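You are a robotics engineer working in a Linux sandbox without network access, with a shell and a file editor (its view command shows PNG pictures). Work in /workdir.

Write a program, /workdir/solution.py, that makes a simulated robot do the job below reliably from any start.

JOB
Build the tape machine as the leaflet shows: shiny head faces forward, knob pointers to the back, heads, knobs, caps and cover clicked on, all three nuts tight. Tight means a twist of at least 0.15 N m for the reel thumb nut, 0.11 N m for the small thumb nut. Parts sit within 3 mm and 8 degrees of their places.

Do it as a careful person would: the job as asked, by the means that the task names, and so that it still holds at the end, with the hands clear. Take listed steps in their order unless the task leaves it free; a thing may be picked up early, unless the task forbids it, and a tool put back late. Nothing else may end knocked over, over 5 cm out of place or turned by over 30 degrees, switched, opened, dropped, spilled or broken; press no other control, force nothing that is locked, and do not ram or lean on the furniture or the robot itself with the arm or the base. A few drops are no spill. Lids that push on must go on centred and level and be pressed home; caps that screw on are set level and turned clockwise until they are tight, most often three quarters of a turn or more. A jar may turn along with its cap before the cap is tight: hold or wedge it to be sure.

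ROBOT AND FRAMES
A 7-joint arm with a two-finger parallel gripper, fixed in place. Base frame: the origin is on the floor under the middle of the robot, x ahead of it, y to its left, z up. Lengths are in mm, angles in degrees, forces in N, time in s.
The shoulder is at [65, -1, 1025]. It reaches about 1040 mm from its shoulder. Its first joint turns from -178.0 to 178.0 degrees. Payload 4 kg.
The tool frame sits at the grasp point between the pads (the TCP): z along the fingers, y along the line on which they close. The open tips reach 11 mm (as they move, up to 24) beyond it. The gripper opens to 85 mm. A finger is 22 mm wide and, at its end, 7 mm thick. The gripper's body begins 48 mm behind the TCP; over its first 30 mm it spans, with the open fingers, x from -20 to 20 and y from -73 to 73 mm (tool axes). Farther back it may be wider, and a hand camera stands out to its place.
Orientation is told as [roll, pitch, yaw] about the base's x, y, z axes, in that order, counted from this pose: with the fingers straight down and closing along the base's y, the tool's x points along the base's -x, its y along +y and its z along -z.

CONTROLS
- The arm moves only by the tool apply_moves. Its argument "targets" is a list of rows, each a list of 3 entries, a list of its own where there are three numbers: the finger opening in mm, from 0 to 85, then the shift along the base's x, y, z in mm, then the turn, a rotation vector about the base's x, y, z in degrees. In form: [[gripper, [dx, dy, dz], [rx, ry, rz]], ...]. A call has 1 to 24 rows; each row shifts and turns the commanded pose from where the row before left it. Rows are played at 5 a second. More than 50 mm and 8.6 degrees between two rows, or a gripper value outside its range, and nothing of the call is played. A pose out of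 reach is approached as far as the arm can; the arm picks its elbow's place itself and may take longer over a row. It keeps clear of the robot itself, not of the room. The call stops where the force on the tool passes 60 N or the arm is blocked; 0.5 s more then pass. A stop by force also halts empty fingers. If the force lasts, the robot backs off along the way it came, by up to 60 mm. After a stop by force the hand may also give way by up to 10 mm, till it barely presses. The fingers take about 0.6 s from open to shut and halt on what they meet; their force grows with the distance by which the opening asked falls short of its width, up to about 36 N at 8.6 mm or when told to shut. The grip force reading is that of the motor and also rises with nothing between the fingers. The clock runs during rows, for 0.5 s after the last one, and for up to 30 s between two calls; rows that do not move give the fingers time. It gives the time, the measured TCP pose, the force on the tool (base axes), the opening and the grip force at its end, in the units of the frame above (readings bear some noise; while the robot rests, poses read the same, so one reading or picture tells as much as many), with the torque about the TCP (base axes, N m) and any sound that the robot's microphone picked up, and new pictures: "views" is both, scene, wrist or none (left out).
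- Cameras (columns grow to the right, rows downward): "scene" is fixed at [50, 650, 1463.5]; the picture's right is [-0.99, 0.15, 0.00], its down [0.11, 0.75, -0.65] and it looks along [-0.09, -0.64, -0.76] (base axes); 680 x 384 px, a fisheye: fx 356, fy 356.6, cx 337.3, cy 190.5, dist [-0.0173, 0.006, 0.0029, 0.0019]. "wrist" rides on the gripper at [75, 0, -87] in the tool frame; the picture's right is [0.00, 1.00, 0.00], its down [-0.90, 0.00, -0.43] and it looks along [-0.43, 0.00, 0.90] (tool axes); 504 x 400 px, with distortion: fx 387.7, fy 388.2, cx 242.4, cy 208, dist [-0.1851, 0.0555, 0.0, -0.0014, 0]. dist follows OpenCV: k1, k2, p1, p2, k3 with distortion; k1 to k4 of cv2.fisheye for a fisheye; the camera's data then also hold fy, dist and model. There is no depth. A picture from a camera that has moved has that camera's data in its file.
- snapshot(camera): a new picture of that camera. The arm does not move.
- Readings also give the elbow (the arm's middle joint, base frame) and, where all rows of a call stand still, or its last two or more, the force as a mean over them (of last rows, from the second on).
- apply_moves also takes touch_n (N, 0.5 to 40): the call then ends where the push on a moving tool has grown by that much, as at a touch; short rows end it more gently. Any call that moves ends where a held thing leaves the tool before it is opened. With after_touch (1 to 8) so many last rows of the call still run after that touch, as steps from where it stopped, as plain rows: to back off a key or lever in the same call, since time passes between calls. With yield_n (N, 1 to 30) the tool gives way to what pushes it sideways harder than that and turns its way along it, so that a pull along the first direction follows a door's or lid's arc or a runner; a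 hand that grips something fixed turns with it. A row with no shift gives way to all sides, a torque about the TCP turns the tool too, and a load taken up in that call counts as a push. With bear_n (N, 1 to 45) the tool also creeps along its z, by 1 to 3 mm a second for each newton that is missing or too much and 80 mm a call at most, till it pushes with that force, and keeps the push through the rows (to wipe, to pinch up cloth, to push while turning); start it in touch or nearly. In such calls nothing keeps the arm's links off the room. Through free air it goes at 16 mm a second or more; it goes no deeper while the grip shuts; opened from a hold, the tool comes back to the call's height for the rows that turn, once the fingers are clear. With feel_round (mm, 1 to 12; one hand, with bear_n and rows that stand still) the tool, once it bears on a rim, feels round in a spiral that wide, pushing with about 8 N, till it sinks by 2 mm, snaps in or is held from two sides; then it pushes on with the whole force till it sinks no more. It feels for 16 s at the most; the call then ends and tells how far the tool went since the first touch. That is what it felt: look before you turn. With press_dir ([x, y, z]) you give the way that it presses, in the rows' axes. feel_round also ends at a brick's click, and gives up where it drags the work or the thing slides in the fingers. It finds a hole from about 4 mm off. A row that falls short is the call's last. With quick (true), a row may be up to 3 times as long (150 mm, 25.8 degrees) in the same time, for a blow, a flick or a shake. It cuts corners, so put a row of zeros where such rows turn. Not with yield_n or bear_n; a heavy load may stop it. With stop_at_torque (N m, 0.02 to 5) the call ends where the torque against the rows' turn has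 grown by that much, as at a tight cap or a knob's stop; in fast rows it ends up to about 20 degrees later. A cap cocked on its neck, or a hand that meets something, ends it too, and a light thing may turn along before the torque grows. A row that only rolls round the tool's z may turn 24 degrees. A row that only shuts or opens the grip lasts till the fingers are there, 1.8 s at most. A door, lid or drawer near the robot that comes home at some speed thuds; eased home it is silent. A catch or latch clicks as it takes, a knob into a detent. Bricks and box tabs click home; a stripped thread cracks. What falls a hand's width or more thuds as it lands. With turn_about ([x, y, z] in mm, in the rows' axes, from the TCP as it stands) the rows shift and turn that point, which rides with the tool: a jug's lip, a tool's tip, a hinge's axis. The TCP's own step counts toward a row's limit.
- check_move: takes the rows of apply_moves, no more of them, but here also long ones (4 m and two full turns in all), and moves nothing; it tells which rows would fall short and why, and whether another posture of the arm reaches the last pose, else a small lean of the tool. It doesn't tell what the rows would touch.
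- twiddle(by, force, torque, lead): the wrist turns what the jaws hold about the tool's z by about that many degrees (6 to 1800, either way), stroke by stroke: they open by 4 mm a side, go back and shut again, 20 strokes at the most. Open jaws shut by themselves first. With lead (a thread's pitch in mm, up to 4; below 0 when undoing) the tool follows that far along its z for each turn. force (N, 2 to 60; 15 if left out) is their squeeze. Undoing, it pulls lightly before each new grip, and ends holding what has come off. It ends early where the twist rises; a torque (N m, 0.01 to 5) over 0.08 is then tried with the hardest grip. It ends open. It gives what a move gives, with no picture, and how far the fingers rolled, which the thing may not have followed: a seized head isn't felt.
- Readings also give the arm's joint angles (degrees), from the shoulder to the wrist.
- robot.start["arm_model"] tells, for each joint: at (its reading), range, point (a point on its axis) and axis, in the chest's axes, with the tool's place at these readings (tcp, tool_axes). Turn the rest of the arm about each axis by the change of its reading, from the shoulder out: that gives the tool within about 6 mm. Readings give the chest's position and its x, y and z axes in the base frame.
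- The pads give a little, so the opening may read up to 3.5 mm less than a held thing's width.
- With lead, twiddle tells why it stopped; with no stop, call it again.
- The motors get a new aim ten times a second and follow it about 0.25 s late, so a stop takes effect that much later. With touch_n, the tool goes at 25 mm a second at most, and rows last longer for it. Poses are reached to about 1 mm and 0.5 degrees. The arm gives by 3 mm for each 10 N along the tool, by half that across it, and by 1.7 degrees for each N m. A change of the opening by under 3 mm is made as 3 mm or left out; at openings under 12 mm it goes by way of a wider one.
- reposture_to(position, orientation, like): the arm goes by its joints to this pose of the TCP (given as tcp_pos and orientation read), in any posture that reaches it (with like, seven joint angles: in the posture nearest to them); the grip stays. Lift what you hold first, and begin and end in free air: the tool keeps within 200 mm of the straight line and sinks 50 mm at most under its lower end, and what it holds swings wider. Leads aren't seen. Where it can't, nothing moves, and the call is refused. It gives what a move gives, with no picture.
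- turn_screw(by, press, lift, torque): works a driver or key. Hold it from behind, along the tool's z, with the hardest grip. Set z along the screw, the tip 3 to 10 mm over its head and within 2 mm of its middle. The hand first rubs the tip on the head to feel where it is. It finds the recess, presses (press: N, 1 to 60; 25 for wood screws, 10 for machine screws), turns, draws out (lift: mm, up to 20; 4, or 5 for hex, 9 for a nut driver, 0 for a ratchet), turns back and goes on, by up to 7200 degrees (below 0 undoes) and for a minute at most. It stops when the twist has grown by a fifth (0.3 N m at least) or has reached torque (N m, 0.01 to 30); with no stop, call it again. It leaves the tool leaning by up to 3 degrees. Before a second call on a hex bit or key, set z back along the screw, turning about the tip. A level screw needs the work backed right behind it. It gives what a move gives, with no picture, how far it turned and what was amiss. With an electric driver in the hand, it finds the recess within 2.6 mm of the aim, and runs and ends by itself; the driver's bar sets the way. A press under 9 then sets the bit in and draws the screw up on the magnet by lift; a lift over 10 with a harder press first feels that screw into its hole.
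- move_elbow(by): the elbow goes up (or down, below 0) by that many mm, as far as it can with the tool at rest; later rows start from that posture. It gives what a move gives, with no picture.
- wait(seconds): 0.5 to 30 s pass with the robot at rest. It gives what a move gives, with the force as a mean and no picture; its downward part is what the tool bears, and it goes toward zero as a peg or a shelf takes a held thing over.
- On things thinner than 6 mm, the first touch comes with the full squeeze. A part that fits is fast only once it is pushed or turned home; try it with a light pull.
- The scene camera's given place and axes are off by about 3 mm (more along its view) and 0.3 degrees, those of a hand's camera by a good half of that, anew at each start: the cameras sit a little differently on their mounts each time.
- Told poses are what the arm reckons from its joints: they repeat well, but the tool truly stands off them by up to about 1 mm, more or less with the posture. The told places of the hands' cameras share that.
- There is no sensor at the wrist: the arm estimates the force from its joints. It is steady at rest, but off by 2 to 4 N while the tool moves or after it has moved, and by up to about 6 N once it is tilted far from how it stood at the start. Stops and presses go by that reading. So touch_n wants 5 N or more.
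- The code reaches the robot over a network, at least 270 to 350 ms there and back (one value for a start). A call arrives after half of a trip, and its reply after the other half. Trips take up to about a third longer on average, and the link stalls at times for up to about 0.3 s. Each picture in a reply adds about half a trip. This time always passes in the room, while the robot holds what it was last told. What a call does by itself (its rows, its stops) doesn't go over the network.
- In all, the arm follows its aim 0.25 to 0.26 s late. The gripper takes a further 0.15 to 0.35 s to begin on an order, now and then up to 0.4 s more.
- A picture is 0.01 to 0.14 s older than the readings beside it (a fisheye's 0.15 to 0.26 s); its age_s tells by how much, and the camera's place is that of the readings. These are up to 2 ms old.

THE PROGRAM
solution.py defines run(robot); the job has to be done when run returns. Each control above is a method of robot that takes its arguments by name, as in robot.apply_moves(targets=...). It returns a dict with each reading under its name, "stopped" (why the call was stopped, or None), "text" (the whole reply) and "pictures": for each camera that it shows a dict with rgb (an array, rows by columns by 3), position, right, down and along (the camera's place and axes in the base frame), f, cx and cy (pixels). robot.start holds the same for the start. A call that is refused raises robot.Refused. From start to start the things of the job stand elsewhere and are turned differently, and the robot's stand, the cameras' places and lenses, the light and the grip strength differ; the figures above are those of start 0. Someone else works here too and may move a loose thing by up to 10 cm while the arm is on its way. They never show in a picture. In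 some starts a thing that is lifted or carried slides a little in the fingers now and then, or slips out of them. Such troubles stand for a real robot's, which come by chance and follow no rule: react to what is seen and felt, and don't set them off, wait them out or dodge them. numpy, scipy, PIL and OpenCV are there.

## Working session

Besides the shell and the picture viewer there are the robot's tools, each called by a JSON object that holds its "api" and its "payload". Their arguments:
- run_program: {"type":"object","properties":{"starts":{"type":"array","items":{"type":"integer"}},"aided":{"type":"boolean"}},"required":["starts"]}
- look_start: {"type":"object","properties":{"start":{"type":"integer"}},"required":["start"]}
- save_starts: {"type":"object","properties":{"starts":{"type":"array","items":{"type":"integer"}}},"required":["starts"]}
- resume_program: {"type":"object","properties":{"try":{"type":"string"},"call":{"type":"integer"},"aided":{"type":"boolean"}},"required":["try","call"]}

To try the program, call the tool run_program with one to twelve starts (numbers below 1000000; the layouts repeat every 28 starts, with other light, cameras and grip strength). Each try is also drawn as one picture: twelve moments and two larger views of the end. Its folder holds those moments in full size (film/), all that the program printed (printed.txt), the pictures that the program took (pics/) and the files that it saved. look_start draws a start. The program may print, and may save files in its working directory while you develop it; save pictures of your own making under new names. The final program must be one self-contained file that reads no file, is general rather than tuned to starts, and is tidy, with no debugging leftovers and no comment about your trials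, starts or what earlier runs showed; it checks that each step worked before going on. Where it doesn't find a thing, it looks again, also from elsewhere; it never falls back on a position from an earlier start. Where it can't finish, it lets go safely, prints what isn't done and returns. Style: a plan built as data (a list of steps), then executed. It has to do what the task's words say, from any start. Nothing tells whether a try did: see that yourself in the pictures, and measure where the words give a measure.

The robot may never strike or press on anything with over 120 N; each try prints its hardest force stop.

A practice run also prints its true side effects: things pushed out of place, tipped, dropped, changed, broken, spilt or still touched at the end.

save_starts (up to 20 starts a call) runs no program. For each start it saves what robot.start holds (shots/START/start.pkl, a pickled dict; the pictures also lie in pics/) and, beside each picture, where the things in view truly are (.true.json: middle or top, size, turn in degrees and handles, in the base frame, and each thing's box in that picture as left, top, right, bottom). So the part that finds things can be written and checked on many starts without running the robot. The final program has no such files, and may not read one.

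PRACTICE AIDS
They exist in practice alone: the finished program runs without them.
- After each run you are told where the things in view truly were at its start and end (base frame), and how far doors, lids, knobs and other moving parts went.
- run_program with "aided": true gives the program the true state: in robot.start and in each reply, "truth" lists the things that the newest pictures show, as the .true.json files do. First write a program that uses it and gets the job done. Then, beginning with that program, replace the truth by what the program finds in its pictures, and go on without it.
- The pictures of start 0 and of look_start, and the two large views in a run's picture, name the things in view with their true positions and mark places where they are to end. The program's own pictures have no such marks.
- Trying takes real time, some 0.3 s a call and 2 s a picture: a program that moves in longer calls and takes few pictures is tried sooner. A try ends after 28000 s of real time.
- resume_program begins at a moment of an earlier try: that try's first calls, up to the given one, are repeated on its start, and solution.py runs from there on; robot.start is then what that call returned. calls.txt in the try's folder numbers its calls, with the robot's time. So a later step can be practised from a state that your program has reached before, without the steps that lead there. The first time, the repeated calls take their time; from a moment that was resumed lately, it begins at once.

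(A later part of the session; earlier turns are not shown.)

```bash
cd /workdir; cat src/10_head* src/20_kit* src/30_view*
```

```text
"""Builds the tape machine from its kit, in the order of the leaflet.

Lengths are in mm, angles in degrees, forces in N. A pose is a 4 x 4 matrix.
The hand's frame sits at the TCP: z points back along the fingers, y along the
line on which they close, and the hand camera stands on its -x side.
The deck's frame sits in the middle of the chassis' top: x right, y to the back.
A part's frame sits in the middle of its foot.
"""
from contextlib import suppress
from copy import copy
from dataclasses import dataclass, field, replace
from functools import cache, cached_property
from itertools import takewhile

import cv2
import numpy as np
from scipy.ndimage import gaussian_filter1d
from scipy.optimize import least_squares
from scipy.spatial import KDTree
from scipy.spatial.transform import Rotation


# ---------------------------------------------------------------- geometry

def pose(x=0.0, y=0.0, z=0.0, yaw=0.0, pitch=0.0, roll=0.0):
    matrix = np.eye(4)
    matrix[:3, :3] = Rotation.from_euler("xyz", [roll, pitch, yaw], degrees=True).as_matrix()
    matrix[:3, 3] = x, y, z
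    return matrix


def place_of(frame):
    return frame[:3, 3]


def yaw_of(frame):
    return np.degrees(np.arctan2(-frame[0, 1], frame[1, 1]))


def tilt_of(frame):
    return np.degrees(np.arccos(np.clip(frame[2, 2], -1, 1)))


def inverse(frame):
    return np.linalg.inv(frame)


def carry(frame, points):
    """Takes points given in a frame into that frame's parent."""
    return np.asarray(points, float) @ frame[:3, :3].T + frame[:3, 3]


def raised(frame, height):
    return pose(z=height) @ frame


def wrap(angle):
    return (angle + 180.0) % 360.0 - 180.0


def length(vectors):
    return np.linalg.norm(vectors, axis=-1)


def gap(a, b):
    """The level distance between two poses."""
    return length(a[:2, 3] - b[:2, 3])


def turn_between(a, b):
    return Rotation.from_matrix(b[:3, :3] @ a[:3, :3].T).as_rotvec(degrees=True)


def grid(*axes):
    return np.stack(np.meshgrid(*axes, indexing="ij"), -1).reshape(-1, len(axes)).astype(float)


def span(half, step):
    count = int(round(half / step))
    return np.arange(-count, count + 1) * step


# An outline has a row for each of its points: the place, the outward normal,
# and how the colour inside differs from that outside.
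ANY = (0.0, 0.0, 0.0)
LIGHTER = (0.58, 0.58, 0.58)
DARKER = (-0.58, -0.58, -0.58)
YELLOWER = (0.56, 0.24, -0.8)


def circle(radius, z, tint=ANY, x=0.0, y=0.0, count=36):
    angle = np.arange(count) * 2 * np.pi / count
    normal = np.c_[np.cos(angle), np.sin(angle), np.zeros(count)]
    return np.c_[normal * radius + (x, y, z), normal, np.tile(tint, (count, 1))]


def rectangle(left, right, front, back, z, tint=ANY, step=1.5):
    corners = np.array([(left, front, z), (right, front, z), (right, back, z), (left, back, z)], float)
    sides = []
    for a, b in zip(corners, np.roll(corners, -1, 0)):
        count = max(1, int(length(b - a) / step) - 1)
        points = np.linspace(a, b, count + 2)[1:-1]
        normal = np.cross(b - a, (0, 0, 1)) / length(b - a)
        sides.append(np.c_[points, np.tile([*normal, *tint], (count, 1))])
    return np.vstack(sides)


# A tone is the logarithm of red over green, of blue over green and of the brightness, each less that
# of the bench's top close by. A paint is its tone, its tone with a sheen on it, and how far they may be off.
BARE = ((0, 0, -0.6), (0, 0, 0.1), (0.07, 0.08, 0.4))
BLACK = ((0.22, 0.1, -0.8), (0.19, 0.15, -0.25), (0.11, 0.14, 0.35))
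HOLE = ((0.3, -0.5, -1.8), (0.25, 0, -0.4), (0.4, 0.7, 0.5))
STEEL = ((0.23, 0.07, 0.2), (0.17, 0.14, 0.85), (0.1, 0.12, 0.35))
WHITE = ((0.23, 0.09, 0.75), (0.14, 0.17, 1.0), (0.13, 0.12, 0.35))
CREAM = ((0.24, 0.03, 0.55), (0.2, 0.09, 0.9), (0.09, 0.12, 0.35))
BRASS = ((0.44, -0.62, -0.15), (0.38, -0.5, 0.55), (0.1, 0.2, 0.4))
DULL_BRASS = ((0.34, -0.3, -0.3), (0.42, -0.55, 0.3), (0.13, 0.25, 0.45))
YELLOW = ((0.4, -1.1, 0.2), (0.35, -0.55, 0.5), (0.1, 0.22, 0.45))
ORANGE = ((0.73, -0.6, 0.1), (0.6, -0.25, 0.42), (0.12, 0.18, 0.45))
RED = ((1.2, 0.0, -0.15), (0.8, 0.07, 0.25), (0.22, 0.2, 0.45))
DEEP_RED = ((1.5, -0.27, -0.6), (0.8, 0.05, 0.1), (0.3, 0.25, 0.45))
GREEN = ((-0.15, -0.18, -0.05), (-0.11, -0.13, 0.15), (0.07, 0.08, 0.4))
BLUE = ((-0.3, 0.74, -0.05), (-0.07, 0.52, 0.35), (0.16, 0.18, 0.5))
SLATE = ((0.05, 0.23, 0.1), (0.05, 0.22, 0.7), (0.08, 0.08, 0.4))
WOOD = ((0.56, -0.23, -0.1), (0.45, -0.1, 0.3), (0.15, 0.15, 0.5))
DIAL = ((0.25, -0.12, 0.55), (0.24, -0.08, 0.95), (0.12, 0.15, 0.4))


@dataclass
class Look:
    """How a thing looks from above, at a height over its foot."""
    height: float
    step: float     # the grain at which it is sought
    face: tuple     # a paint and the points that show it
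    rim: np.ndarray    # points just beyond it, where the bench shows if it stands apart
    marks: tuple = ()  # more paints with their points

    def patches(self, apart=True):
        """Each paint with its points, and the share of the score that is left if it is not there."""
        return [(*self.face, 0.0)] + [(BARE, self.rim, 0.05)] * apart + [(*mark, 0.3) for mark in self.marks]


def rings(*radii):
    return np.vstack([circle(radius, 0, count=24)[:, :2] for radius in radii])


def border(x, y):
    return rectangle(-x, x, -y, y, 0, step=4.0)[:, :2]


def patch(half_x, half_y, step, x=0.0, y=0.0):
    return grid(span(half_x, step), span(half_y, step)) + (x, y)


def spaced(start, end, step):
    count = max(1, round(length(np.atleast_1d(end - start)) / step))
    return np.linspace(start, end, 2 * count + 1)[1::2]


def prism(corners, low, high, step):
    """A prism's ridges. Each row has a place, a tangent, the normals of the faces that meet there, and a tint."""
    ends = np.roll(corners, -1, 0)
    tangents = np.c_[(ends - corners) / length(ends - corners)[:, None], np.zeros(len(ends))]
    normals = np.cross(tangents, (0, 0, 1))
    rows = []
    for start, end, tangent, normal, before in zip(corners, ends, tangents, normals, np.roll(normals, 1, 0)):
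        rows += [(*point, z, *tangent, *normal, 0, 0, up, *ANY)
                 for point in spaced(start, end, step) for z, up in ((low, -1), (high, 1))]
        rows += [(*start, z, 0, 0, 1, *normal, *before, *ANY) for z in spaced(low, high, step)]
    return np.array(rows)


def drawn(outline, normal):
    """An outline on a flat face, as ridges that have only the one normal."""
    return np.c_[outline[:, :3], np.cross(normal, outline[:, 3:6]),
                 np.tile((*normal, 0, 0, 0), (len(outline), 1)), outline[:, 6:]]


def spots(points, z, up):
    """Points on a level face, each with that face's normal."""
    return np.c_[points, np.tile((z, 0, 0, up), (len(points), 1))]


@dataclass
class Solid:
    """How a thing looks from any side."""
    ridges: np.ndarray
    skin: list       # paints with the spots that show them
    details: list    # the same for what tells its sides apart, each with a weight; below 0 for a paint that is absent


def solid(corners, heights, paints, inside, top=(), bottom=(), details=()):
    """A prism with paints on its top, wall and bottom, seen at the points inside, and with outlines on its ends."""
    low, high = heights
    ridges = prism(corners, low, high, 3.0 if np.abs(corners).max() < 20 else 6.0)
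    wall = ridges[ridges[:, 11] == -1]
    wall = np.c_[wall[:, :2], low + (high - low) * np.resize((0.3, 0.7, 0.5), len(wall)), wall[:, 6:9]]
    marks = [drawn(outline, (0, 0, up)) for outlines, up in ((top, 1), (bottom, -1)) for outline in outlines]
    return Solid(np.vstack([ridges] + marks), list(zip(paints, (spots(inside, high, 1), wall, spots(inside, low, -1)))),
                 list(details))


def disc(radius, count=20):
    return circle(radius, 0, count=count)[:, :2]


def bore(radius, z, x=0.0):
    return circle(radius, z, DARKER, x, count=12)


def hole(z, up):
    return HOLE, spots(disc(1, 4), z, up), 1


# ---------------------------------------------------------------- the kit

BENCH_Z = 740.0
DECK_Z = BENCH_Z + 58.0


@dataclass(eq=False)
class Kind:
    name: str
    count: int
    size: tuple            # along its x, y and z
    look: Look
    outline: np.ndarray    # the edges that show from above
    skirt: np.ndarray      # its lower edges, which show from their own side
    solid: Solid
    fit: str               # "loose", "click" or "screw"
    catch: float = 2.5     # no higher than this over its seat, it has found its post
    symmetry: int = 0      # the turn after which it is the same again; 0 if round
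    flats: tuple = ()      # the turns of the hand that grip it; any if empty
    hub: tuple = ()        # width and foot height of what is gripped, if not the whole part
    torque: float = 0.0
    middle: float = 0.0    # how far along y its middle lies from its bore
    either_way: bool = False    # whether it is the same upside down

    @property
    def height(self):
        return self.size[2]

    @property
    def radius(self):
        return max(self.size[:2]) / 2

    @property
    def centre(self):
        return np.array([0, self.middle, self.height / 2])

    @property
    def has_pointer(self):
        """Whether it has to face one way although it is round."""
        return bool(self.symmetry) and not self.flats

    @property
    def wall(self):
        """The height of what the fingers can grip."""
        return self.height - (self.hub[1] if self.hub else 0.0)

    @cached_property
    def body(self):
        """Points all over the part."""
        return np.vstack([self.solid.ridges[:, :3], self.solid.skin[0][1][:, :3]])

    def width(self, turn=0.0):
        """What the fingers span when the hand is turned so against the part."""
        if self.hub:
            return self.hub[0]
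        return self.size[1] if abs(np.cos(np.radians(turn))) > 0.7 else self.size[0]

    def misturn(self, frame, seat):
        """By how much the part, in a pose, is turned wrongly for a seat."""
        if not self.symmetry:
            return 0.0
        return abs(wrap((yaw_of(frame) - yaw_of(seat)) * 360 / self.symmetry)) * self.symmetry / 360

    def hold(self, turn, lean=0.0, roll=0.0):
        """The hand's pose in the part's frame when it grips it, turned, leaned and rolled so."""
        foot, wall, width = self.height - self.wall, self.wall, self.width(turn)
        sine, cosine = np.sin(np.radians(lean)), np.cos(np.radians(lean))
        corner = 11 * cosine - min(11 * cosine, 0.25 * wall * cosine / max(abs(sine), 1e-6))
        tips = max(4.0 if self.fit == "screw" else 2.0, 1 + (width / 2 + 11) * abs(np.sin(np.radians(roll))))
        return (pose(0, self.middle, foot + tips + 11 * abs(sine), turn)
                @ pose(x=-np.sign(lean) * corner, pitch=lean, roll=roll) @ pose(z=tip_depth(width)))

    def edges(self, frame, eye):
        """The edges that show from a place when the part has a pose."""
        sight = carry(inverse(frame), eye) - self.skirt[:, :3]
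        return np.vstack([self.outline, self.skirt[(sight * self.skirt[:, 3:6]).sum(1) > 0.2 * length(sight)]])


def head(name, paint):
    arc = circle(1, 0, count=24)[15:22]
    arc[:, :3], arc[:, 3:5] = arc[:, :3] * (8.9, 5.1, 0) + (0, -6.9, 19.5), arc[:, 3:5] * (0.7, 1)
    look = Look(20, 1.5, (paint, patch(6, 4, 2)), rings(16), [(STEEL, patch(4, 0, 2, y=-9.3))])
    outline = np.vstack([rectangle(-8.8, 8.8, -6.8, 6.8, 20.0), arc])
    skirt = rectangle(-8.8, 8.8, -6.8, 6.8, 0, step=1.0)
    corners = np.array([(9, -7), (9, 7), (-9, 7), (-9, -7), (-6.5, -10.4), (-2.4, -11.8), (2.4, -11.8), (6.5, -10.4)])
    front = np.array([(x, x * x / 24 - 12, z, x / 10, -0.85, 0) for x, z in grid((-6, 0, 6), (8, 12, 16))])
    shape = solid(corners, (0, 20), [paint] * 3, patch(6, 4, 4)[[0, 2, 5, 9, 12, 14]],
                  [rectangle(-9, 9, -7, 7, 20, step=2.5)[:6]], [rectangle(-4.2, 4.2, -1.6, 1.6, 0, DARKER, 1.2)],
                  [(STEEL, spots(look.marks[0][1], 20, 1), 1), hole(0, -1), (paint, front, -1)])
    shape.skin[1] = paint, shape.skin[1][1][shape.skin[1][1][:, 1] > -7]
    seams = [(9 * side, -7, z, 0, 0, 1, side, 0, 0, 0, 0, 0, *ANY) for side, z in grid((-1, 1), (6, 9, 12, 15, 18))]
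    seams += [(x, x * x / 24 - 12, 4, 1, 0, 0, 0, -1, 0, 0, 0, 0, *ANY) for x in (-5, -2, 2, 5)]
    shape.ridges = np.vstack([shape.ridges, seams])
    return Kind(name, 1, (18, 19, 20), look, outline, skirt[skirt[:, 4] >= 0], shape, "click", 7.1, 360,
                (0, 90, 180, 270), middle=-2.5)


def knob(name, paint):
    look = Look(18, 1.5, (paint, rings(5, 7.5)), rings(15), [(WHITE, patch(0, 3, 1.5, y=5.5))])
    pointer = rectangle(-1.3, 1.3, 0, 10.6, 18.4, LIGHTER, 1.0)
    shape = solid(disc(10.8), (0, 18), [paint] * 3, disc(7, 10), [pointer[::2]], [bore(3, 0)],
                  [(WHITE, spots(look.marks[0][1], 18, 1), 1), hole(0, -1)])
    return Kind(name, 1, (22, 22, 18), look, np.vstack([circle(10.0, 18.0), pointer]), circle(11, 0), shape,
                "click", 6.0, 360)


def reel(name, paint):
    look = Look(12.4, 3.0, (paint, rings(42, 46)), rings(57), [(BLACK, rings(8))])
    outline = np.vstack([circle(50.2, 12.4, count=60), circle(14.6, 24.0, count=24)])
    shape = solid(disc(50, 36), (0, 12.4), [paint] * 3, np.vstack([disc(22, 12), disc(33, 16), disc(44, 20)]),
                  [circle(14.8, 24, count=16)], [bore(4.2, 0)], [(BLACK, spots(disc(9, 8), 24, 1), 1)])
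    return Kind(name, 1, (100, 100, 24), look, outline, circle(50, 0), shape, "loose", hub=(30, 14))


def ring(name, count, width, height, paint, torque=0.0):
    """A roller or, with a torque, a nut; a nut has a collar under it."""
    radius = width / 2
    look = Look(height, 1.5, (paint, rings(6, radius - 2.5)), rings(radius + 4), [(HOLE, rings(1))])
    outline = np.vstack([circle(radius, height), circle(3.25, height, DARKER, count=20)])
    collar = [circle(0.66 * radius, 0, count=16)] if torque else []
    shape = solid(disc(radius), (3 if torque else 0, height), [paint] * 3, disc(radius - 3, 10),
                  [bore(3.2, height)], [bore(3.2, 0)] + collar, [hole(height, 1), hole(0, -1)])
    kind = Kind(name, count, (width, width, height), look, outline, circle(radius, 3 if torque else 2), shape, "loose")
    return replace(kind, fit="screw", catch=8.4, torque=torque) if torque else replace(kind, either_way=True)


ERASE_HEAD = head("erase head", BLACK)
RECORD_HEAD = head("record head", RED)
PLAY_HEAD = head("playback head", YELLOW)
SPEED_KNOB = knob("speed knob", ORANGE)
LEVEL_KNOB = knob("level knob", GREEN)
GUIDE_ROLLER = ring("guide roller", 2, 23.0, 18, WHITE)
PINCH_ROLLER = Kind(
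    "rubber pinch roller", 1, (28, 28, 18),
    Look(18, 1.5, (BLACK, rings(9.5, 12)), rings(18), [(DULL_BRASS, rings(5.5))]),
    np.vstack([circle(13.8, 17.7), circle(6.5, 18.3, LIGHTER, count=24), circle(4.3, 18.3, DARKER, count=20)]),
    circle(13.8, 0),
    solid(disc(14), (0, 18), [BLACK] * 3, disc(10.5, 10), *([circle(6.5, z, LIGHTER, count=12)] for z in (18, 0)),
< truncated lines 353-433 >
...tures

def tip_depth(opening):
    """How far the finger tips reach beyond the TCP; they swing on links."""
    return 24.0 - 0.92 * (57.15 - np.sqrt(57.15 ** 2 - (opening / 2 - 4.9) ** 2))


def finger_boxes(opening):
    """Both fingers as boxes in the hand's frame, each a pair of opposite corners."""
    y, z = opening / 2, -tip_depth(opening)
    left = np.array([[(-11, y, z), (11, y + 7.5, z + 14)],
                     [(-11, y, z + 14), (11, y + 15, z + 38)],
                     [(-19, y, z + 38), (19, y + 34, z + 56)],
                     [(-20, y, z + 56), (20, min(y + 50, 73), z + 80)]])
    return np.sort(np.vstack([left, left * (1, -1, 1)]), axis=1)


def sample(image, pixels):
    """The image's values at any array of pixel places; zero outside of it."""
    flat = pixels.reshape(-1, 2).astype(np.float32)
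    rows = np.resize(flat, (-(-len(flat) // 1024), 1024, 2))
    values = cv2.remap(image, rows, None, cv2.INTER_LINEAR)
    return values.reshape(rows.size // 2, -1)[:len(flat)].reshape(pixels.shape[:-1] + image.shape[2:])


def tones(rgb):
    logs = np.log(rgb + 4)
    return np.stack([logs[..., 0] - logs[..., 1], logs[..., 2] - logs[..., 1], logs.mean(-1)], -1)


def likeness(tone, paint):
    plain, sheen, spread = np.float32(paint)
    offset, way = (tone - plain) / spread, (sheen - plain) / spread
    offset -= np.clip(offset @ way / (way @ way), 0, 1)[..., None] * way
    return 1 / (1 + 0.25 * (offset * offset).sum(-1) ** 2)


def bench_tone(views):
    """The tone of the bench's top in today's light: the greenest of the common tones."""
    seen = np.vstack([tones(view.rgb)[view.clear > 0] for view in views])[::53]
    tried = seen[::len(seen) // 400]
    counts = KDTree(seen[:, :2]).query_ball_point(tried[:, :2], 0.04, return_length=True)
    tone = min(tried[counts > 0.25 * counts.max()], key=lambda each: 2 * each[0] + each[1])
    for reach in (0.08, 0.08, 0.06, 0.06):
        tone = np.median(seen[length(seen[:, :2] - tone[:2]) < reach], 0)
    return tone


class View:
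    """A picture of the hand camera.

    `lens` is shared by all views and corrects the camera's told data: its place (3),
    its axes (3), its focal length, its centre (2) and its distortion.
    """

    def __init__(self, picture, lens, hand, opening):
        self.told, self.lens, self.hand = picture, lens, hand
        u, _, v = np.linalg.svd([self.told[axis] for axis in ("right", "down", "along")])
        self.axes = u @ v
        self.rgb = cv2.GaussianBlur(np.asarray(self.told["rgb"], np.float32), (0, 0), 0.7)
        self.tone = None
        self.clear = np.zeros(self.rgb.shape[:2], np.float32)
        self.clear[4:-4, 4:-4] = 1
        fingers = [grid(*np.linspace(low - 1, high + 1, 4).T) for low, high in finger_boxes(opening)]
        self.clear = self.without(carry(hand, points) for points in fingers).clear

    def without(self, bodies):
        """The view less what lies behind some convex bodies, each given by its points."""
        view = copy(self)
        view.clear = self.clear.copy()
        for points in bodies:
            pixels = self.project(points)
            pixels = pixels[pixels[:, 0] > -999]
            if len(pixels) > 2:
                cv2.fillConvexPoly(view.clear, cv2.convexHull(pixels.round().astype(np.int32)), 0)
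        return view

    def balance(self, bench):
        """Takes the light's colour and its shadows out of the picture's tones."""
        tone = tones(self.rgb) - np.float32(bench)
        weight = ((length(tone[..., :2]) < 0.1) * self.clear)[..., None]
        ground = np.zeros(3, np.float32)
        for blur in (61, 15):
            ground = ((cv2.blur(cv2.blur(tone * weight, (blur, blur)), (blur, blur)) + 0.02 * ground)
                      / (cv2.blur(cv2.blur(weight, (blur, blur)), (blur, blur))[..., None] + 0.02))
        self.tone = tone - ground * np.float32([0.5, 0.5, 1])
        return self

    def footprint(self, level):
        """The middle of what the picture shows at a level, and about how far that reaches."""
        distance = (self.eye[2] - level) / max(-self.axes[2, 2], 0.5)
        return (self.eye + distance * self.axes[2])[:2], 0.95 * distance

    @property
    def eye(self):
        return self.told["position"] + self.lens[:3] @ self.axes

    def project(self, points, lens=None):
        lens, told = self.lens if lens is None else lens, self.told
        axes = cv2.Rodrigues(np.radians(lens[3:6]))[0] @ self.axes
        local = (points - (told["position"] + lens[:3] @ self.axes)) @ axes.T
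        depth = np.maximum(local[..., 2], 1e-3)
        x, y = local[..., 0] / depth, local[..., 1] / depth
        r2 = x * x + y * y
        k1, k2, p1, p2, k3 = told["dist"]
        bend = 1 + r2 * (k1 + lens[9] / 100 + r2 * (k2 + r2 * k3))
        zoom = 1 + lens[6] / 100
        pixels = np.stack([
            (x * bend + 2 * p1 * x * y + p2 * (r2 + 2 * x * x)) * told["f"] * zoom + told["cx"] + lens[7],
            (y * bend + 2 * p2 * x * y + p1 * (r2 + 2 * y * y)) * told["fy"] * zoom + told["cy"] + lens[8]], -1)
        pixels[r2 > 2.5] = -1000
        return pixels

    def shows(self, points):
        return sample(self.clear, self.project(points)) > 0.99

    def trace(self, outline, frame, lens=None):
        """The outline's pixels and its outward normals in the picture."""
        pixels = self.project(carry(frame, outline[:, :3]), lens)
        along = self.project(carry(frame, outline[:, :3] + 0.1 * np.cross((0, 0, 1), outline[:, 3:6])), lens) - pixels
        normals = np.c_[-along[:, 1], along[:, 0]]
        return pixels, normals / (length(normals)[:, None] + 1e-9)

    def edges(self, outline, frame, reach, lens=None):
        """The edges within `reach` pixels of an outline: which points have one, where, and its normal."""
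        pixels, normals = self.trace(outline, frame, lens)
        offsets = span(reach + 0.5, 0.1)
        across = pixels[:, None] + offsets[:, None] * normals[:, None]
        fall = -10 * gaussian_filter1d(sample(self.rgb, across), 5, axis=1, order=1, mode="nearest")
        strength = contrast(fall, outline[:, None, 6:])
        best = strength.argmax(1)
        found = ((strength.max(1) > 4) & (np.abs(offsets[best]) < reach)
                 & (sample(self.clear, across).min(1) > 0.99))
        return found, across[np.arange(len(best)), best][found], normals[found]

    def strength(self, pixels, across, tints):
        """How clear an edge (0 to 1) runs through each of some pixels, square to a step across it."""
        along = across[:, ::-1] * (1, -1)
        inside, outside = sample(self.rgb, pixels - across), sample(self.rgb, pixels + across)
        clutter = length(sample(self.rgb, pixels - along) - sample(self.rgb, pixels + along))
        strength = np.maximum(contrast(inside - outside, tints) - clutter, 0)
        return strength / (strength + 6 + 0.04 * length(inside + outside))

    def match(self, outline, frame, shifts, blur=1.0):
        """For each level shift of an outline, how well edges lie along it (0 to 1)."""
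        _, normals = self.trace(outline, frame)
        pixels = self.project(carry(frame, outline[:, :3]) + np.c_[shifts, np.zeros(len(shifts))][:, None])
        shown = sample(self.clear, pixels) > 0.99
        strength = self.strength(pixels, normals * blur, outline[:, 6:])
        return (strength * shown).sum(1) / np.maximum(shown.sum(1), 0.6 * len(outline))

    def best_match(self, outline, frame, shifts, turns, blur=1.0):
        """The best match of an outline among some shifts and turns of a pose, and its score."""
        scores = np.array([self.match(outline, frame @ pose(yaw=turn), shifts, blur) for turn in turns])
        turn, shift = np.unravel_index(scores.argmax(), scores.shape)
        return pose(*shifts[shift]) @ frame @ pose(yaw=turns[turn]), scores.max()

    def search(self, outline, frame, reach, step, turns):
        blur = max(1.0, 0.7 * step * self.told["f"] / length(self.eye - place_of(frame)))
        return self.best_match(outline, frame, grid(span(reach, step), span(reach, step)), turns, blur)

    def score(self, outline, frame):
        return self.match(outline, frame, np.zeros((1, 2)))[0]


def contrast(difference, tint):
    return np.where(tint.any(-1), (difference * tint).sum(-1), length(difference))


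def misfit(view, points, edges, lens=None):
    """How far points lie off their edges, with stray edges counting little."""
    found, pixels, normals = edges
    error = ((view.project(points[found], lens) - pixels) * normals).sum(1) / 0.4
    return np.sign(error) * np.sqrt(np.log1p(error * error))


def refine(views, outline, frame, spread, reaches=(3.0, 2.0, 1.5)):
    """Draws an outline on to the edges in some views.

    `spread` tells how far each argument of pose() may be off; at zero it is held.
    """
    spread = np.array(spread, float)
    change = np.zeros(len(spread))
    for reach in reaches:
        edges = [view.edges(outline, frame @ pose(*change * spread), reach) for view in views]

        def errors(trial):
            points = carry(frame @ pose(*trial * spread), outline[:, :3])
            return np.concatenate([misfit(view, points, e) for view, e in zip(views, edges)] + [trial])

        change = least_squares(errors, change, max_nfev=15).x
    return frame @ pose(*change * spread)


def calibrate(views, deck, lens):
    """Fits the lens (in place) and the deck's pose to views of the deck from all round."""
    lens_spread = np.array([2, 2, 2, 0.2, 0.2, 0.2, 1, 1.5, 1.5, 0.5])
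    arm_spread = np.array([0.2, 0.2, 0.2, 0.03, 0.03, 0.03])

    def unpack(values):
        lenses = [values[4:14] + np.r_[slack * arm_spread, np.zeros(4)] for slack in values[14:].reshape(-1, 6)]
        return deck @ pose(*values[:4]), lenses

    values = np.r_[np.zeros(4), lens, np.zeros(6 * len(views))]
    for reach in (7.0, 4.0, 2.5, 1.5):
        frame, lenses = unpack(values)
        edges = [view.edges(DECK_OUTLINE, frame, reach, own) for view, own in zip(views, lenses)]

        def errors(trial):
            frame, lenses = unpack(trial)
            points = carry(frame, DECK_OUTLINE[:, :3])
            priors = [[(frame[2, 3] - DECK_Z) / 0.3], trial[4:14] / lens_spread, trial[14:]]
            return np.concatenate([misfit(view, points, e, own) for view, e, own in zip(views, edges, lenses)]
                                  + priors)

        values = least_squares(errors, values, max_nfev=10).x
    lens[:] = values[4:14]
    return unpack(values)[0]


def paint_maps(views, paints, places):
    """For each paint, how well any of the views shows it at some places."""
    maps = np.zeros((len(paints), *places.shape[:-1]), np.float32)
    for view in views:
        pixels = view.project(places)
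        tone, shown = sample(view.tone, pixels), sample(view.clear, pixels)
        maps = np.maximum(maps, [likeness(tone, paint) * shown for paint in paints])
    return maps


def scan(views, look, level, middle, reach, turns=(0.0,), least=0.2):
    """The poses within reach of a middle where the views show a look, each with its score, best first."""
    patches = look.patches()
    margin = int(max(length(points).max() for _, points, _ in patches) / look.step) + 1
    axis = span(reach + margin * look.step, look.step)
    places = grid(axis + middle[0], axis + middle[1], [level + look.height]).reshape(len(axis), len(axis), 3)
    maps = paint_maps(views, [paint for paint, _, _ in patches], places)
    scores = np.ones((len(turns), *maps.shape[1:]), np.float32)
    for score, turn in zip(scores, turns):
        for shown, (_, points, floor) in zip(maps, patches):
            kernel = np.zeros((2 * margin + 1,) * 2, np.float32)
            cells = np.round(points @ pose(yaw=turn)[:2, :2].T / look.step).astype(int) + margin
            np.add.at(kernel, tuple(cells.T), 1 / len(points))
            score *= floor + (1 - floor) * cv2.filter2D(shown, -1, kernel, borderType=cv2.BORDER_CONSTANT)
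    best = scores.max(0)
    peaks = np.argwhere((best > least) & (best == cv2.dilate(best, np.ones((margin | 1,) * 2))))
    found = [(pose(*places[i, j, :2], level, turns[scores[:, i, j].argmax()]), best[i, j]) for i, j in peaks]
    return sorted(found, key=lambda each: -each[1])


def resemblance(view, look, frame, apart=True):
    """How well a view shows a look at a pose."""
    score = 1.0
    for paint, points, floor in look.patches(apart):
        places = carry(frame, np.c_[points, np.full(len(points), look.height)])
        score *= floor + (1 - floor) * paint_maps([view], [paint], places).mean()
    return score


def sharpen(view, kind, frame):
    """A part's exact pose near a rough one, and how well its edges fit there."""
    if kind.symmetry == 360:
        frame, _ = view.search(kind.outline, frame, 6, 1.2, span(180, 8))
    turns = span(min(8, 150 / kind.radius), 40 / kind.radius) if kind.symmetry else (0.0,)
    frame, _ = view.search(kind.outline, frame, 4 if kind.symmetry else 6, 0.8, turns)
    frame = refine([view], kind.outline, frame, (2, 2, 0, 5 * bool(kind.symmetry)), (2.0, 1.5))
    return frame, view.score(kind.outline, frame)


def refit(views, kind, frame, reaches=(5.0, 3.0, 2.0, 1.5)):
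    """Draws a part's pose on to its edges in some views from close by, and tells how well they then fit."""
    frame = refine(views, kind.edges(frame, views[-1].eye), frame, (2, 2, 0, 5 * bool(kind.symmetry)), reaches)
    return frame, np.mean([view.score(kind.edges(frame, view.eye), frame) for view in views])


def gauge(view, kind, frame):
    """The pose of a part between the fingers, near a supposed one, and how well its edges fit there."""
    outline = kind.edges(frame, view.eye)
    shifts = grid(span(9, 0.4), span(1.2, 0.4)) @ view.hand[:2, :2].T
    frame, _ = view.best_match(outline, frame, shifts, span(24 * kind.has_pointer, 3))
    frame = refine([view], outline, frame, (1, 1, 0, 3 * bool(kind.symmetry)), (2.0, 1.5))
    return frame, view.score(outline, frame)


def which_twin(high, low, frame):
    """Tells a guide roller from the small nut in views from two heights; gives the kind and its pose."""
    (roller, as_roller), (nut, as_nut) = (refit([high, low], kind, sharpen(high, kind, frame)[0])
                                          for kind in (GUIDE_ROLLER, SMALL_NUT))
    return (GUIDE_ROLLER, roller) if as_roller > as_nut + 0.04 else (SMALL_NUT, nut)


def spot(view, kind):
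    """The parts of a kind that stand on the bench in a view: each one's pose and score."""
    look, oblong = kind.look, kind.symmetry == 180
    rough = scan([view], replace(look, marks=()) if kind.symmetry else look, BENCH_Z, *view.footprint(BENCH_Z),
                 np.arange(0, 180, 5.0) if oblong else (0.0,))
    for frame, _ in rough[:kind.count + 3]:
        frame, edges = sharpen(view, kind, frame)
        paint = resemblance(view, look, frame)
        if edges > 0.42 and paint > 0.15:
            yield frame, np.sqrt(paint) * edges ** 2
```

```bash
cd /workdir; sed -n 128,218p src/20_kit.py; cat src/40_fallen.py
```

```text
RECORD_HEAD = head("record head", RED)
PLAY_HEAD = head("playback head", YELLOW)
SPEED_KNOB = knob("speed knob", ORANGE)
LEVEL_KNOB = knob("level knob", GREEN)
GUIDE_ROLLER = ring("guide roller", 2, 23.0, 18, WHITE)
PINCH_ROLLER = Kind(
    "rubber pinch roller", 1, (28, 28, 18),
    Look(18, 1.5, (BLACK, rings(9.5, 12)), rings(18), [(DULL_BRASS, rings(5.5))]),
    np.vstack([circle(13.8, 17.7), circle(6.5, 18.3, LIGHTER, count=24), circle(4.3, 18.3, DARKER, count=20)]),
    circle(13.8, 0),
    solid(disc(14), (0, 18), [BLACK] * 3, disc(10.5, 10), *([circle(6.5, z, LIGHTER, count=12)] for z in (18, 0)),
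          [(DULL_BRASS, spots(disc(5.5, 8), z, up), 1) for z, up in ((18, 1), (0, -1))]),
    "loose", either_way=True)
SMALL_NUT = ring("small thumb nut", 1, 22.2, 13, STEEL, torque=0.11)
CAP = Kind(
    "roller cap", 2, (18, 18, 12), Look(12, 1.5, (BLUE, rings(3, 6)), rings(13)), circle(7.9, 12), circle(9, 0),
    solid(disc(9), (0, 12), [BLUE] * 3, disc(6, 10), [], [bore(3, 0)],
          [(BLUE, spots(disc(1, 4), 12, 1), 1), hole(0, -1)]),
    "click", 4.5)
COVER = Kind(
    "head cover", 1, (142, 28, 10), Look(10, 3.0, (CREAM, border(68, 10)), border(78, 21)),
    np.vstack([rectangle(-71, 71, -14, 14, 10, LIGHTER, 4.0)]
              + [circle(3.3, 10, DARKER, x, count=16) for x in (-62, 62)]),
    rectangle(-71, 71, -14, 14, 0, step=4.0),
    solid(np.array([(71.0, -14), (71, 14), (-71, 14), (-71, -14)]), (0, 10), [CREAM] * 3, grid(span(63, 14), (-9, 9)),
          [bore(3.3, 10, -62), bore(3.3, 10, 62), rectangle(-53, 53, -3.4, 3.4, 10, step=6.0)],
          [bore(3.3, 0, -62), bore(3.3, 0, 62)]),
    "click", 4.5, 180, (0, 180))
PLATTER = Kind(
    "reel platter", 2, (56, 56, 10), Look(10, 2.0, (BLACK, rings(10, 17, 23)), rings(33)),
    np.vstack([circle(26.3, 9.6, DARKER, count=48), circle(4.2, 9.6, count=16)]), circle(27.6, 0),
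    solid(disc(28, 28), (0, 9), [BLACK, STEEL, STEEL], np.vstack([disc(12, 6), disc(22, 12)]),
          [circle(4.2, 10, count=12), circle(26.2, 10, DARKER, count=28)], [bore(4.2, 0)]),
    "loose")
FULL_REEL = reel("full reel", DEEP_RED)
EMPTY_REEL = reel("empty reel", STEEL)
REEL_NUT = ring("reel thumb nut", 2, 26.4, 15, BRASS, torque=0.15)
TWINS = {GUIDE_ROLLER: SMALL_NUT, SMALL_NUT: GUIDE_ROLLER}     # these differ in little but their height


@dataclass(eq=False)
class Step:
    panel: int       # the number of its picture in the leaflet
    kind: Kind
    seat: tuple      # where the part's foot ends, in the deck's frame
    entry: float     # the height of the tip of the post that it goes on

    @property
    def rise(self):
        return self.entry - self.seat[2]

    def __str__(self):
        side = "" if self.kind.count == 1 else "left " if self.seat[0] < 0 else "right "
        return f"step {self.panel}, {side}{self.kind.name}"


PLAN = [
    Step(2, ERASE_HEAD, (-34, -51, 0), 8.5),
    Step(2, RECORD_HEAD, (0, -51, 0), 8.5),
    Step(2, PLAY_HEAD, (34, -51, 0), 8.5),
    Step(3, SPEED_KNOB, (-118, -88, 1.5), 12.5),
    Step(3, LEVEL_KNOB, (-70, -88, 1.5), 12.5),
    Step(4, GUIDE_ROLLER, (-118, -35, 2), 29),
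    Step(4, GUIDE_ROLLER, (118, -35, 2), 29),
    Step(4, PINCH_ROLLER, (94, -81, 2), 30),
    Step(5, SMALL_NUT, (94, -81, 20), 30),
    Step(5, CAP, (-118, -35, 21), 29),
    Step(5, CAP, (118, -35, 21), 29),
    Step(6, COVER, (0, -52, 24), 32),
    Step(7, PLATTER, (-75, 45, 2), 46),
    Step(7, PLATTER, (75, 45, 2), 46),
    Step(8, FULL_REEL, (-75, 45, 12), 46),
    Step(8, EMPTY_REEL, (75, 45, 12), 46),
    Step(9, REEL_NUT, (-75, 45, 36), 46),
    Step(9, REEL_NUT, (75, 45, 36), 46),
]

# What stands on the bare deck: x, y, radius and height.
POSTS = [(-75, 45, 4, 46), (75, 45, 4, 46), (-118, -35, 3, 29), (118, -35, 3, 29), (94, -81, 4, 30),
         (94, -61, 3, 22), (-62, -52, 5, 32), (62, -52, 5, 32), (-118, -88, 3, 12.5), (-70, -88, 3, 12.5),
         (-34, -52, 4, 8.5), (0, -52, 4, 8.5), (34, -52, 4, 8.5)]
WASHERS = [(-75, 45, 7.9), (75, 45, 7.9), (-118, -35, 6.9), (118, -35, 6.9), (94, -81, 6.9)]
DECK_OUTLINE = np.vstack(
    [rectangle(-149.2, 149.2, -109.6, 109.6, 0, LIGHTER, 10.0),
     rectangle(-72.1, 72.1, -68.1, -35.9, 0, DARKER, 5.0),
     rectangle(-21.1, 37.1, -101.1, -78.9, 0, LIGHTER, 3.0)]
    + [circle(radius, 1.7, YELLOWER, x, y, 16) for x, y, radius in WASHERS])
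DECK_LOOK = Look(0, 5.0, (SLATE, np.vstack([border(140, 100), border(100, 60)])), border(178, 128),
                 [(WOOD, grid([-156, 156], span(100, 10))), (DIAL, patch(24, 6, 6, 8, -90))])




# ---------------------------------------------------------------- parts that lie any way up

QUARTER_TURNS = Rotation.create_group("O")


class Likeness:
    """Scores many poses of a part at once against one view, by its ridges and its paints."""

    def __init__(self, view, shape):
        def shown(paint):
            return (likeness(view.tone, (*paint[:2], np.multiply(paint[2], (1.25, 1.25, 2)))) - 0.5) * view.clear

        self.view, self.ridges = view, shape.ridges
        self.skin = [(shown(paint), points) for paint, points in shape.skin]
        self.details = [(shown(paint) * weight, points) for paint, points, weight in shape.details]

    def facing(self, frames, places, normals):
        """For each pose and place, the cosine between its normal and the way to the camera."""
        eyes = np.einsum("hji,hj->hi", frames[:, :3, :3], self.view.eye - frames[:, :3, 3])
        return (eyes @ normals.T - (places * normals).sum(1)) / length(eyes)[:, None]

    def pixels(self, frames, places):
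        return self.view.project(np.einsum("nij,nj->ni", frames[:, :3, :3], places) + frames[:, :3, 3])

    def of_ridges(self, frames, blur):
        view = self.view
        places, tangents, first, second, tints = np.split(self.ridges, 5, axis=1)
        a, b = self.facing(frames, places, first), self.facing(frames, places, second)
        inner = (a > 0) & (b > 0) & ((first * second).sum(1) < 0.5)
        which, row = np.nonzero(np.where(second.any(1), ((a > 0) != (b > 0)) | inner, a > 0.25))
        pixels = self.pixels(frames[which], places[row])
        along = self.pixels(frames[which], places[row] + 0.1 * tangents[row]) - pixels
        weight = np.minimum(10 * length(along) * length(view.eye - frames[which, :3, 3]) / view.told["f"], 1)
        weight *= sample(view.clear, pixels)
        strength = view.strength(pixels, along[:, ::-1] * (-blur, blur) / (length(along)[:, None] + 1e-9), tints[row])
        evidence = (strength - np.where(inner[which, row], 0.15, 0.3)) * weight
        return 2.5 * np.bincount(which, evidence, len(frames)) / (second[:, 2] != 0).sum()

    def of_paints(self, frames, patches):
        """How well some paints show, and how much of them faces the camera."""
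        total, weight = np.zeros((2, len(frames)))
        for shown, points in patches:
            cosines = self.facing(frames, points[:, :3], points[:, 3:])
            which, row = np.nonzero(cosines > 0.15)
            if len(which):
                share = cosines[which, row] / len(points)
                seen = sample(shown, self.pixels(frames[which], points[row, :3]))
                total += np.bincount(which, share * seen, len(frames))
                weight += np.bincount(which, share, len(frames))
        return total, weight

    def of(self, frames, blur):
        skin, weight = self.of_paints(frames, self.skin)
        return self.of_ridges(frames, blur) + skin / (weight + 1e-3) + 0.3 * self.of_paints(frames, self.details)[0]


def lying(views, kind, near, floor, effort=1.0):
    """The pose of a part that lies any way up near a point, on a floor or over it, and its score."""
    chance = np.random.default_rng(0)
    judges = [Likeness(view, kind.solid) for view in views]
    scale = np.mean([view.told["f"] / length(view.eye - near) for view in views])
    spread = 4 + kind.radius / 4

    def judge(turns, centres, blur):
        """The poses, their centres and their scores; resting on the floor counts for a little."""
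        frames = np.tile(np.eye(4), (len(centres), 1, 1))
        frames[:, :3, :3] = turns.as_matrix()
        lowest = floor - (frames[:, 2, :3] @ (kind.body[::3] - kind.centre).T).min(1)
        centres = np.c_[centres[:, :2], np.maximum(centres[:, 2], lowest)]
        frames[:, :3, 3] = centres - frames[:, :3, :3] @ kind.centre
        scores = np.mean([each.of(frames, max(1.0, blur * scale)) for each in judges], 0)
        return frames, centres, scores - 0.05 * np.minimum(centres[:, 2] - lowest, 3) / 3

    def climb(turns, centres, stride):
        """Lets each guess wander uphill in ever smaller steps, and drops the worst on the way."""
        for step in np.geomspace(stride, 0.2, 13):
            brood = max(16, int(800 * effort) // len(centres))
            parent = np.repeat(np.arange(len(centres)), brood)
            size = step * chance.uniform(0.2, 1, (len(parent), 1)) * (np.arange(len(parent)) % brood > 0)[:, None]
            spin = chance.normal(0, 1.3 / kind.radius, (len(parent), 3))
            spin[chance.random(len(parent)) < 0.3, :2] = 0
            turns = Rotation.from_rotvec(size * spin) * turns[parent]
            frames, centres, scores = judge(
                turns, centres[parent] + size * chance.normal(0, 0.8, (len(parent), 3)), 1.2 * step)
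            best = scores.reshape(-1, brood).argmax(1) + np.arange(0, len(parent), brood)
            best = best[np.argsort(-scores[best])][:max(3, int(0.8 * len(best)))]
            turns, centres = turns[best], centres[best]
        return scores[best[0]], frames[best[0]], turns, centres

    count = int(3000 * effort)
    askew = chance.random(count) < 0.4
    angles = np.c_[90 * chance.integers(0, 4, (count, 2)), chance.uniform(0, 360, count)]
    angles[askew, :2] += chance.normal(0, 25, (askew.sum(), 2))
    turns = Rotation.from_euler("zyz", angles, degrees=True)
    centres = near + chance.normal(0, spread, (count, 3))
    centres[~askew, 2] = floor
    _, centres, scores = judge(turns, centres, 0.8 * spread)
    best = np.argsort(-scores)[:int(60 * effort)]
    result = climb(turns[best], centres[best], 0.6 * spread)
    for _ in range(int(2 * effort)):
        turns, centres = result[2:]
        turned = Rotation.concatenate([turns[0] * QUARTER_TURNS, turns[1] * QUARTER_TURNS])
        result = max(result, climb(turned, np.repeat(centres[:2], 24, 0), 1.5), key=lambda each: each[0])
    return result[1], result[0]


def blotches(views, kind, level, middle, reach):
    """The places at a level where the views agree on a part's colours, each with its score."""
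    axis = span(reach, 3.0)
    places = grid(axis + middle[0], axis + middle[1], [level]).reshape(len(axis), len(axis), 3)
    paints = list(dict.fromkeys(paint for paint, _ in kind.solid.skin))
    colour = sum(paint_maps([view], paints, places).max(0) for view in views)
    colour = (colour / np.maximum(sum(view.shows(places) for view in views), 1)) ** 2
    score = cv2.GaussianBlur(colour, (0, 0), kind.radius / 7) - cv2.GaussianBlur(colour, (0, 0), kind.radius / 2.5)
    peaks = (score > 0.03) & (score == cv2.dilate(score, np.ones((int(kind.radius / 1.5) | 1,) * 2)))
    return list(zip(places[peaks], score[peaks]))
```

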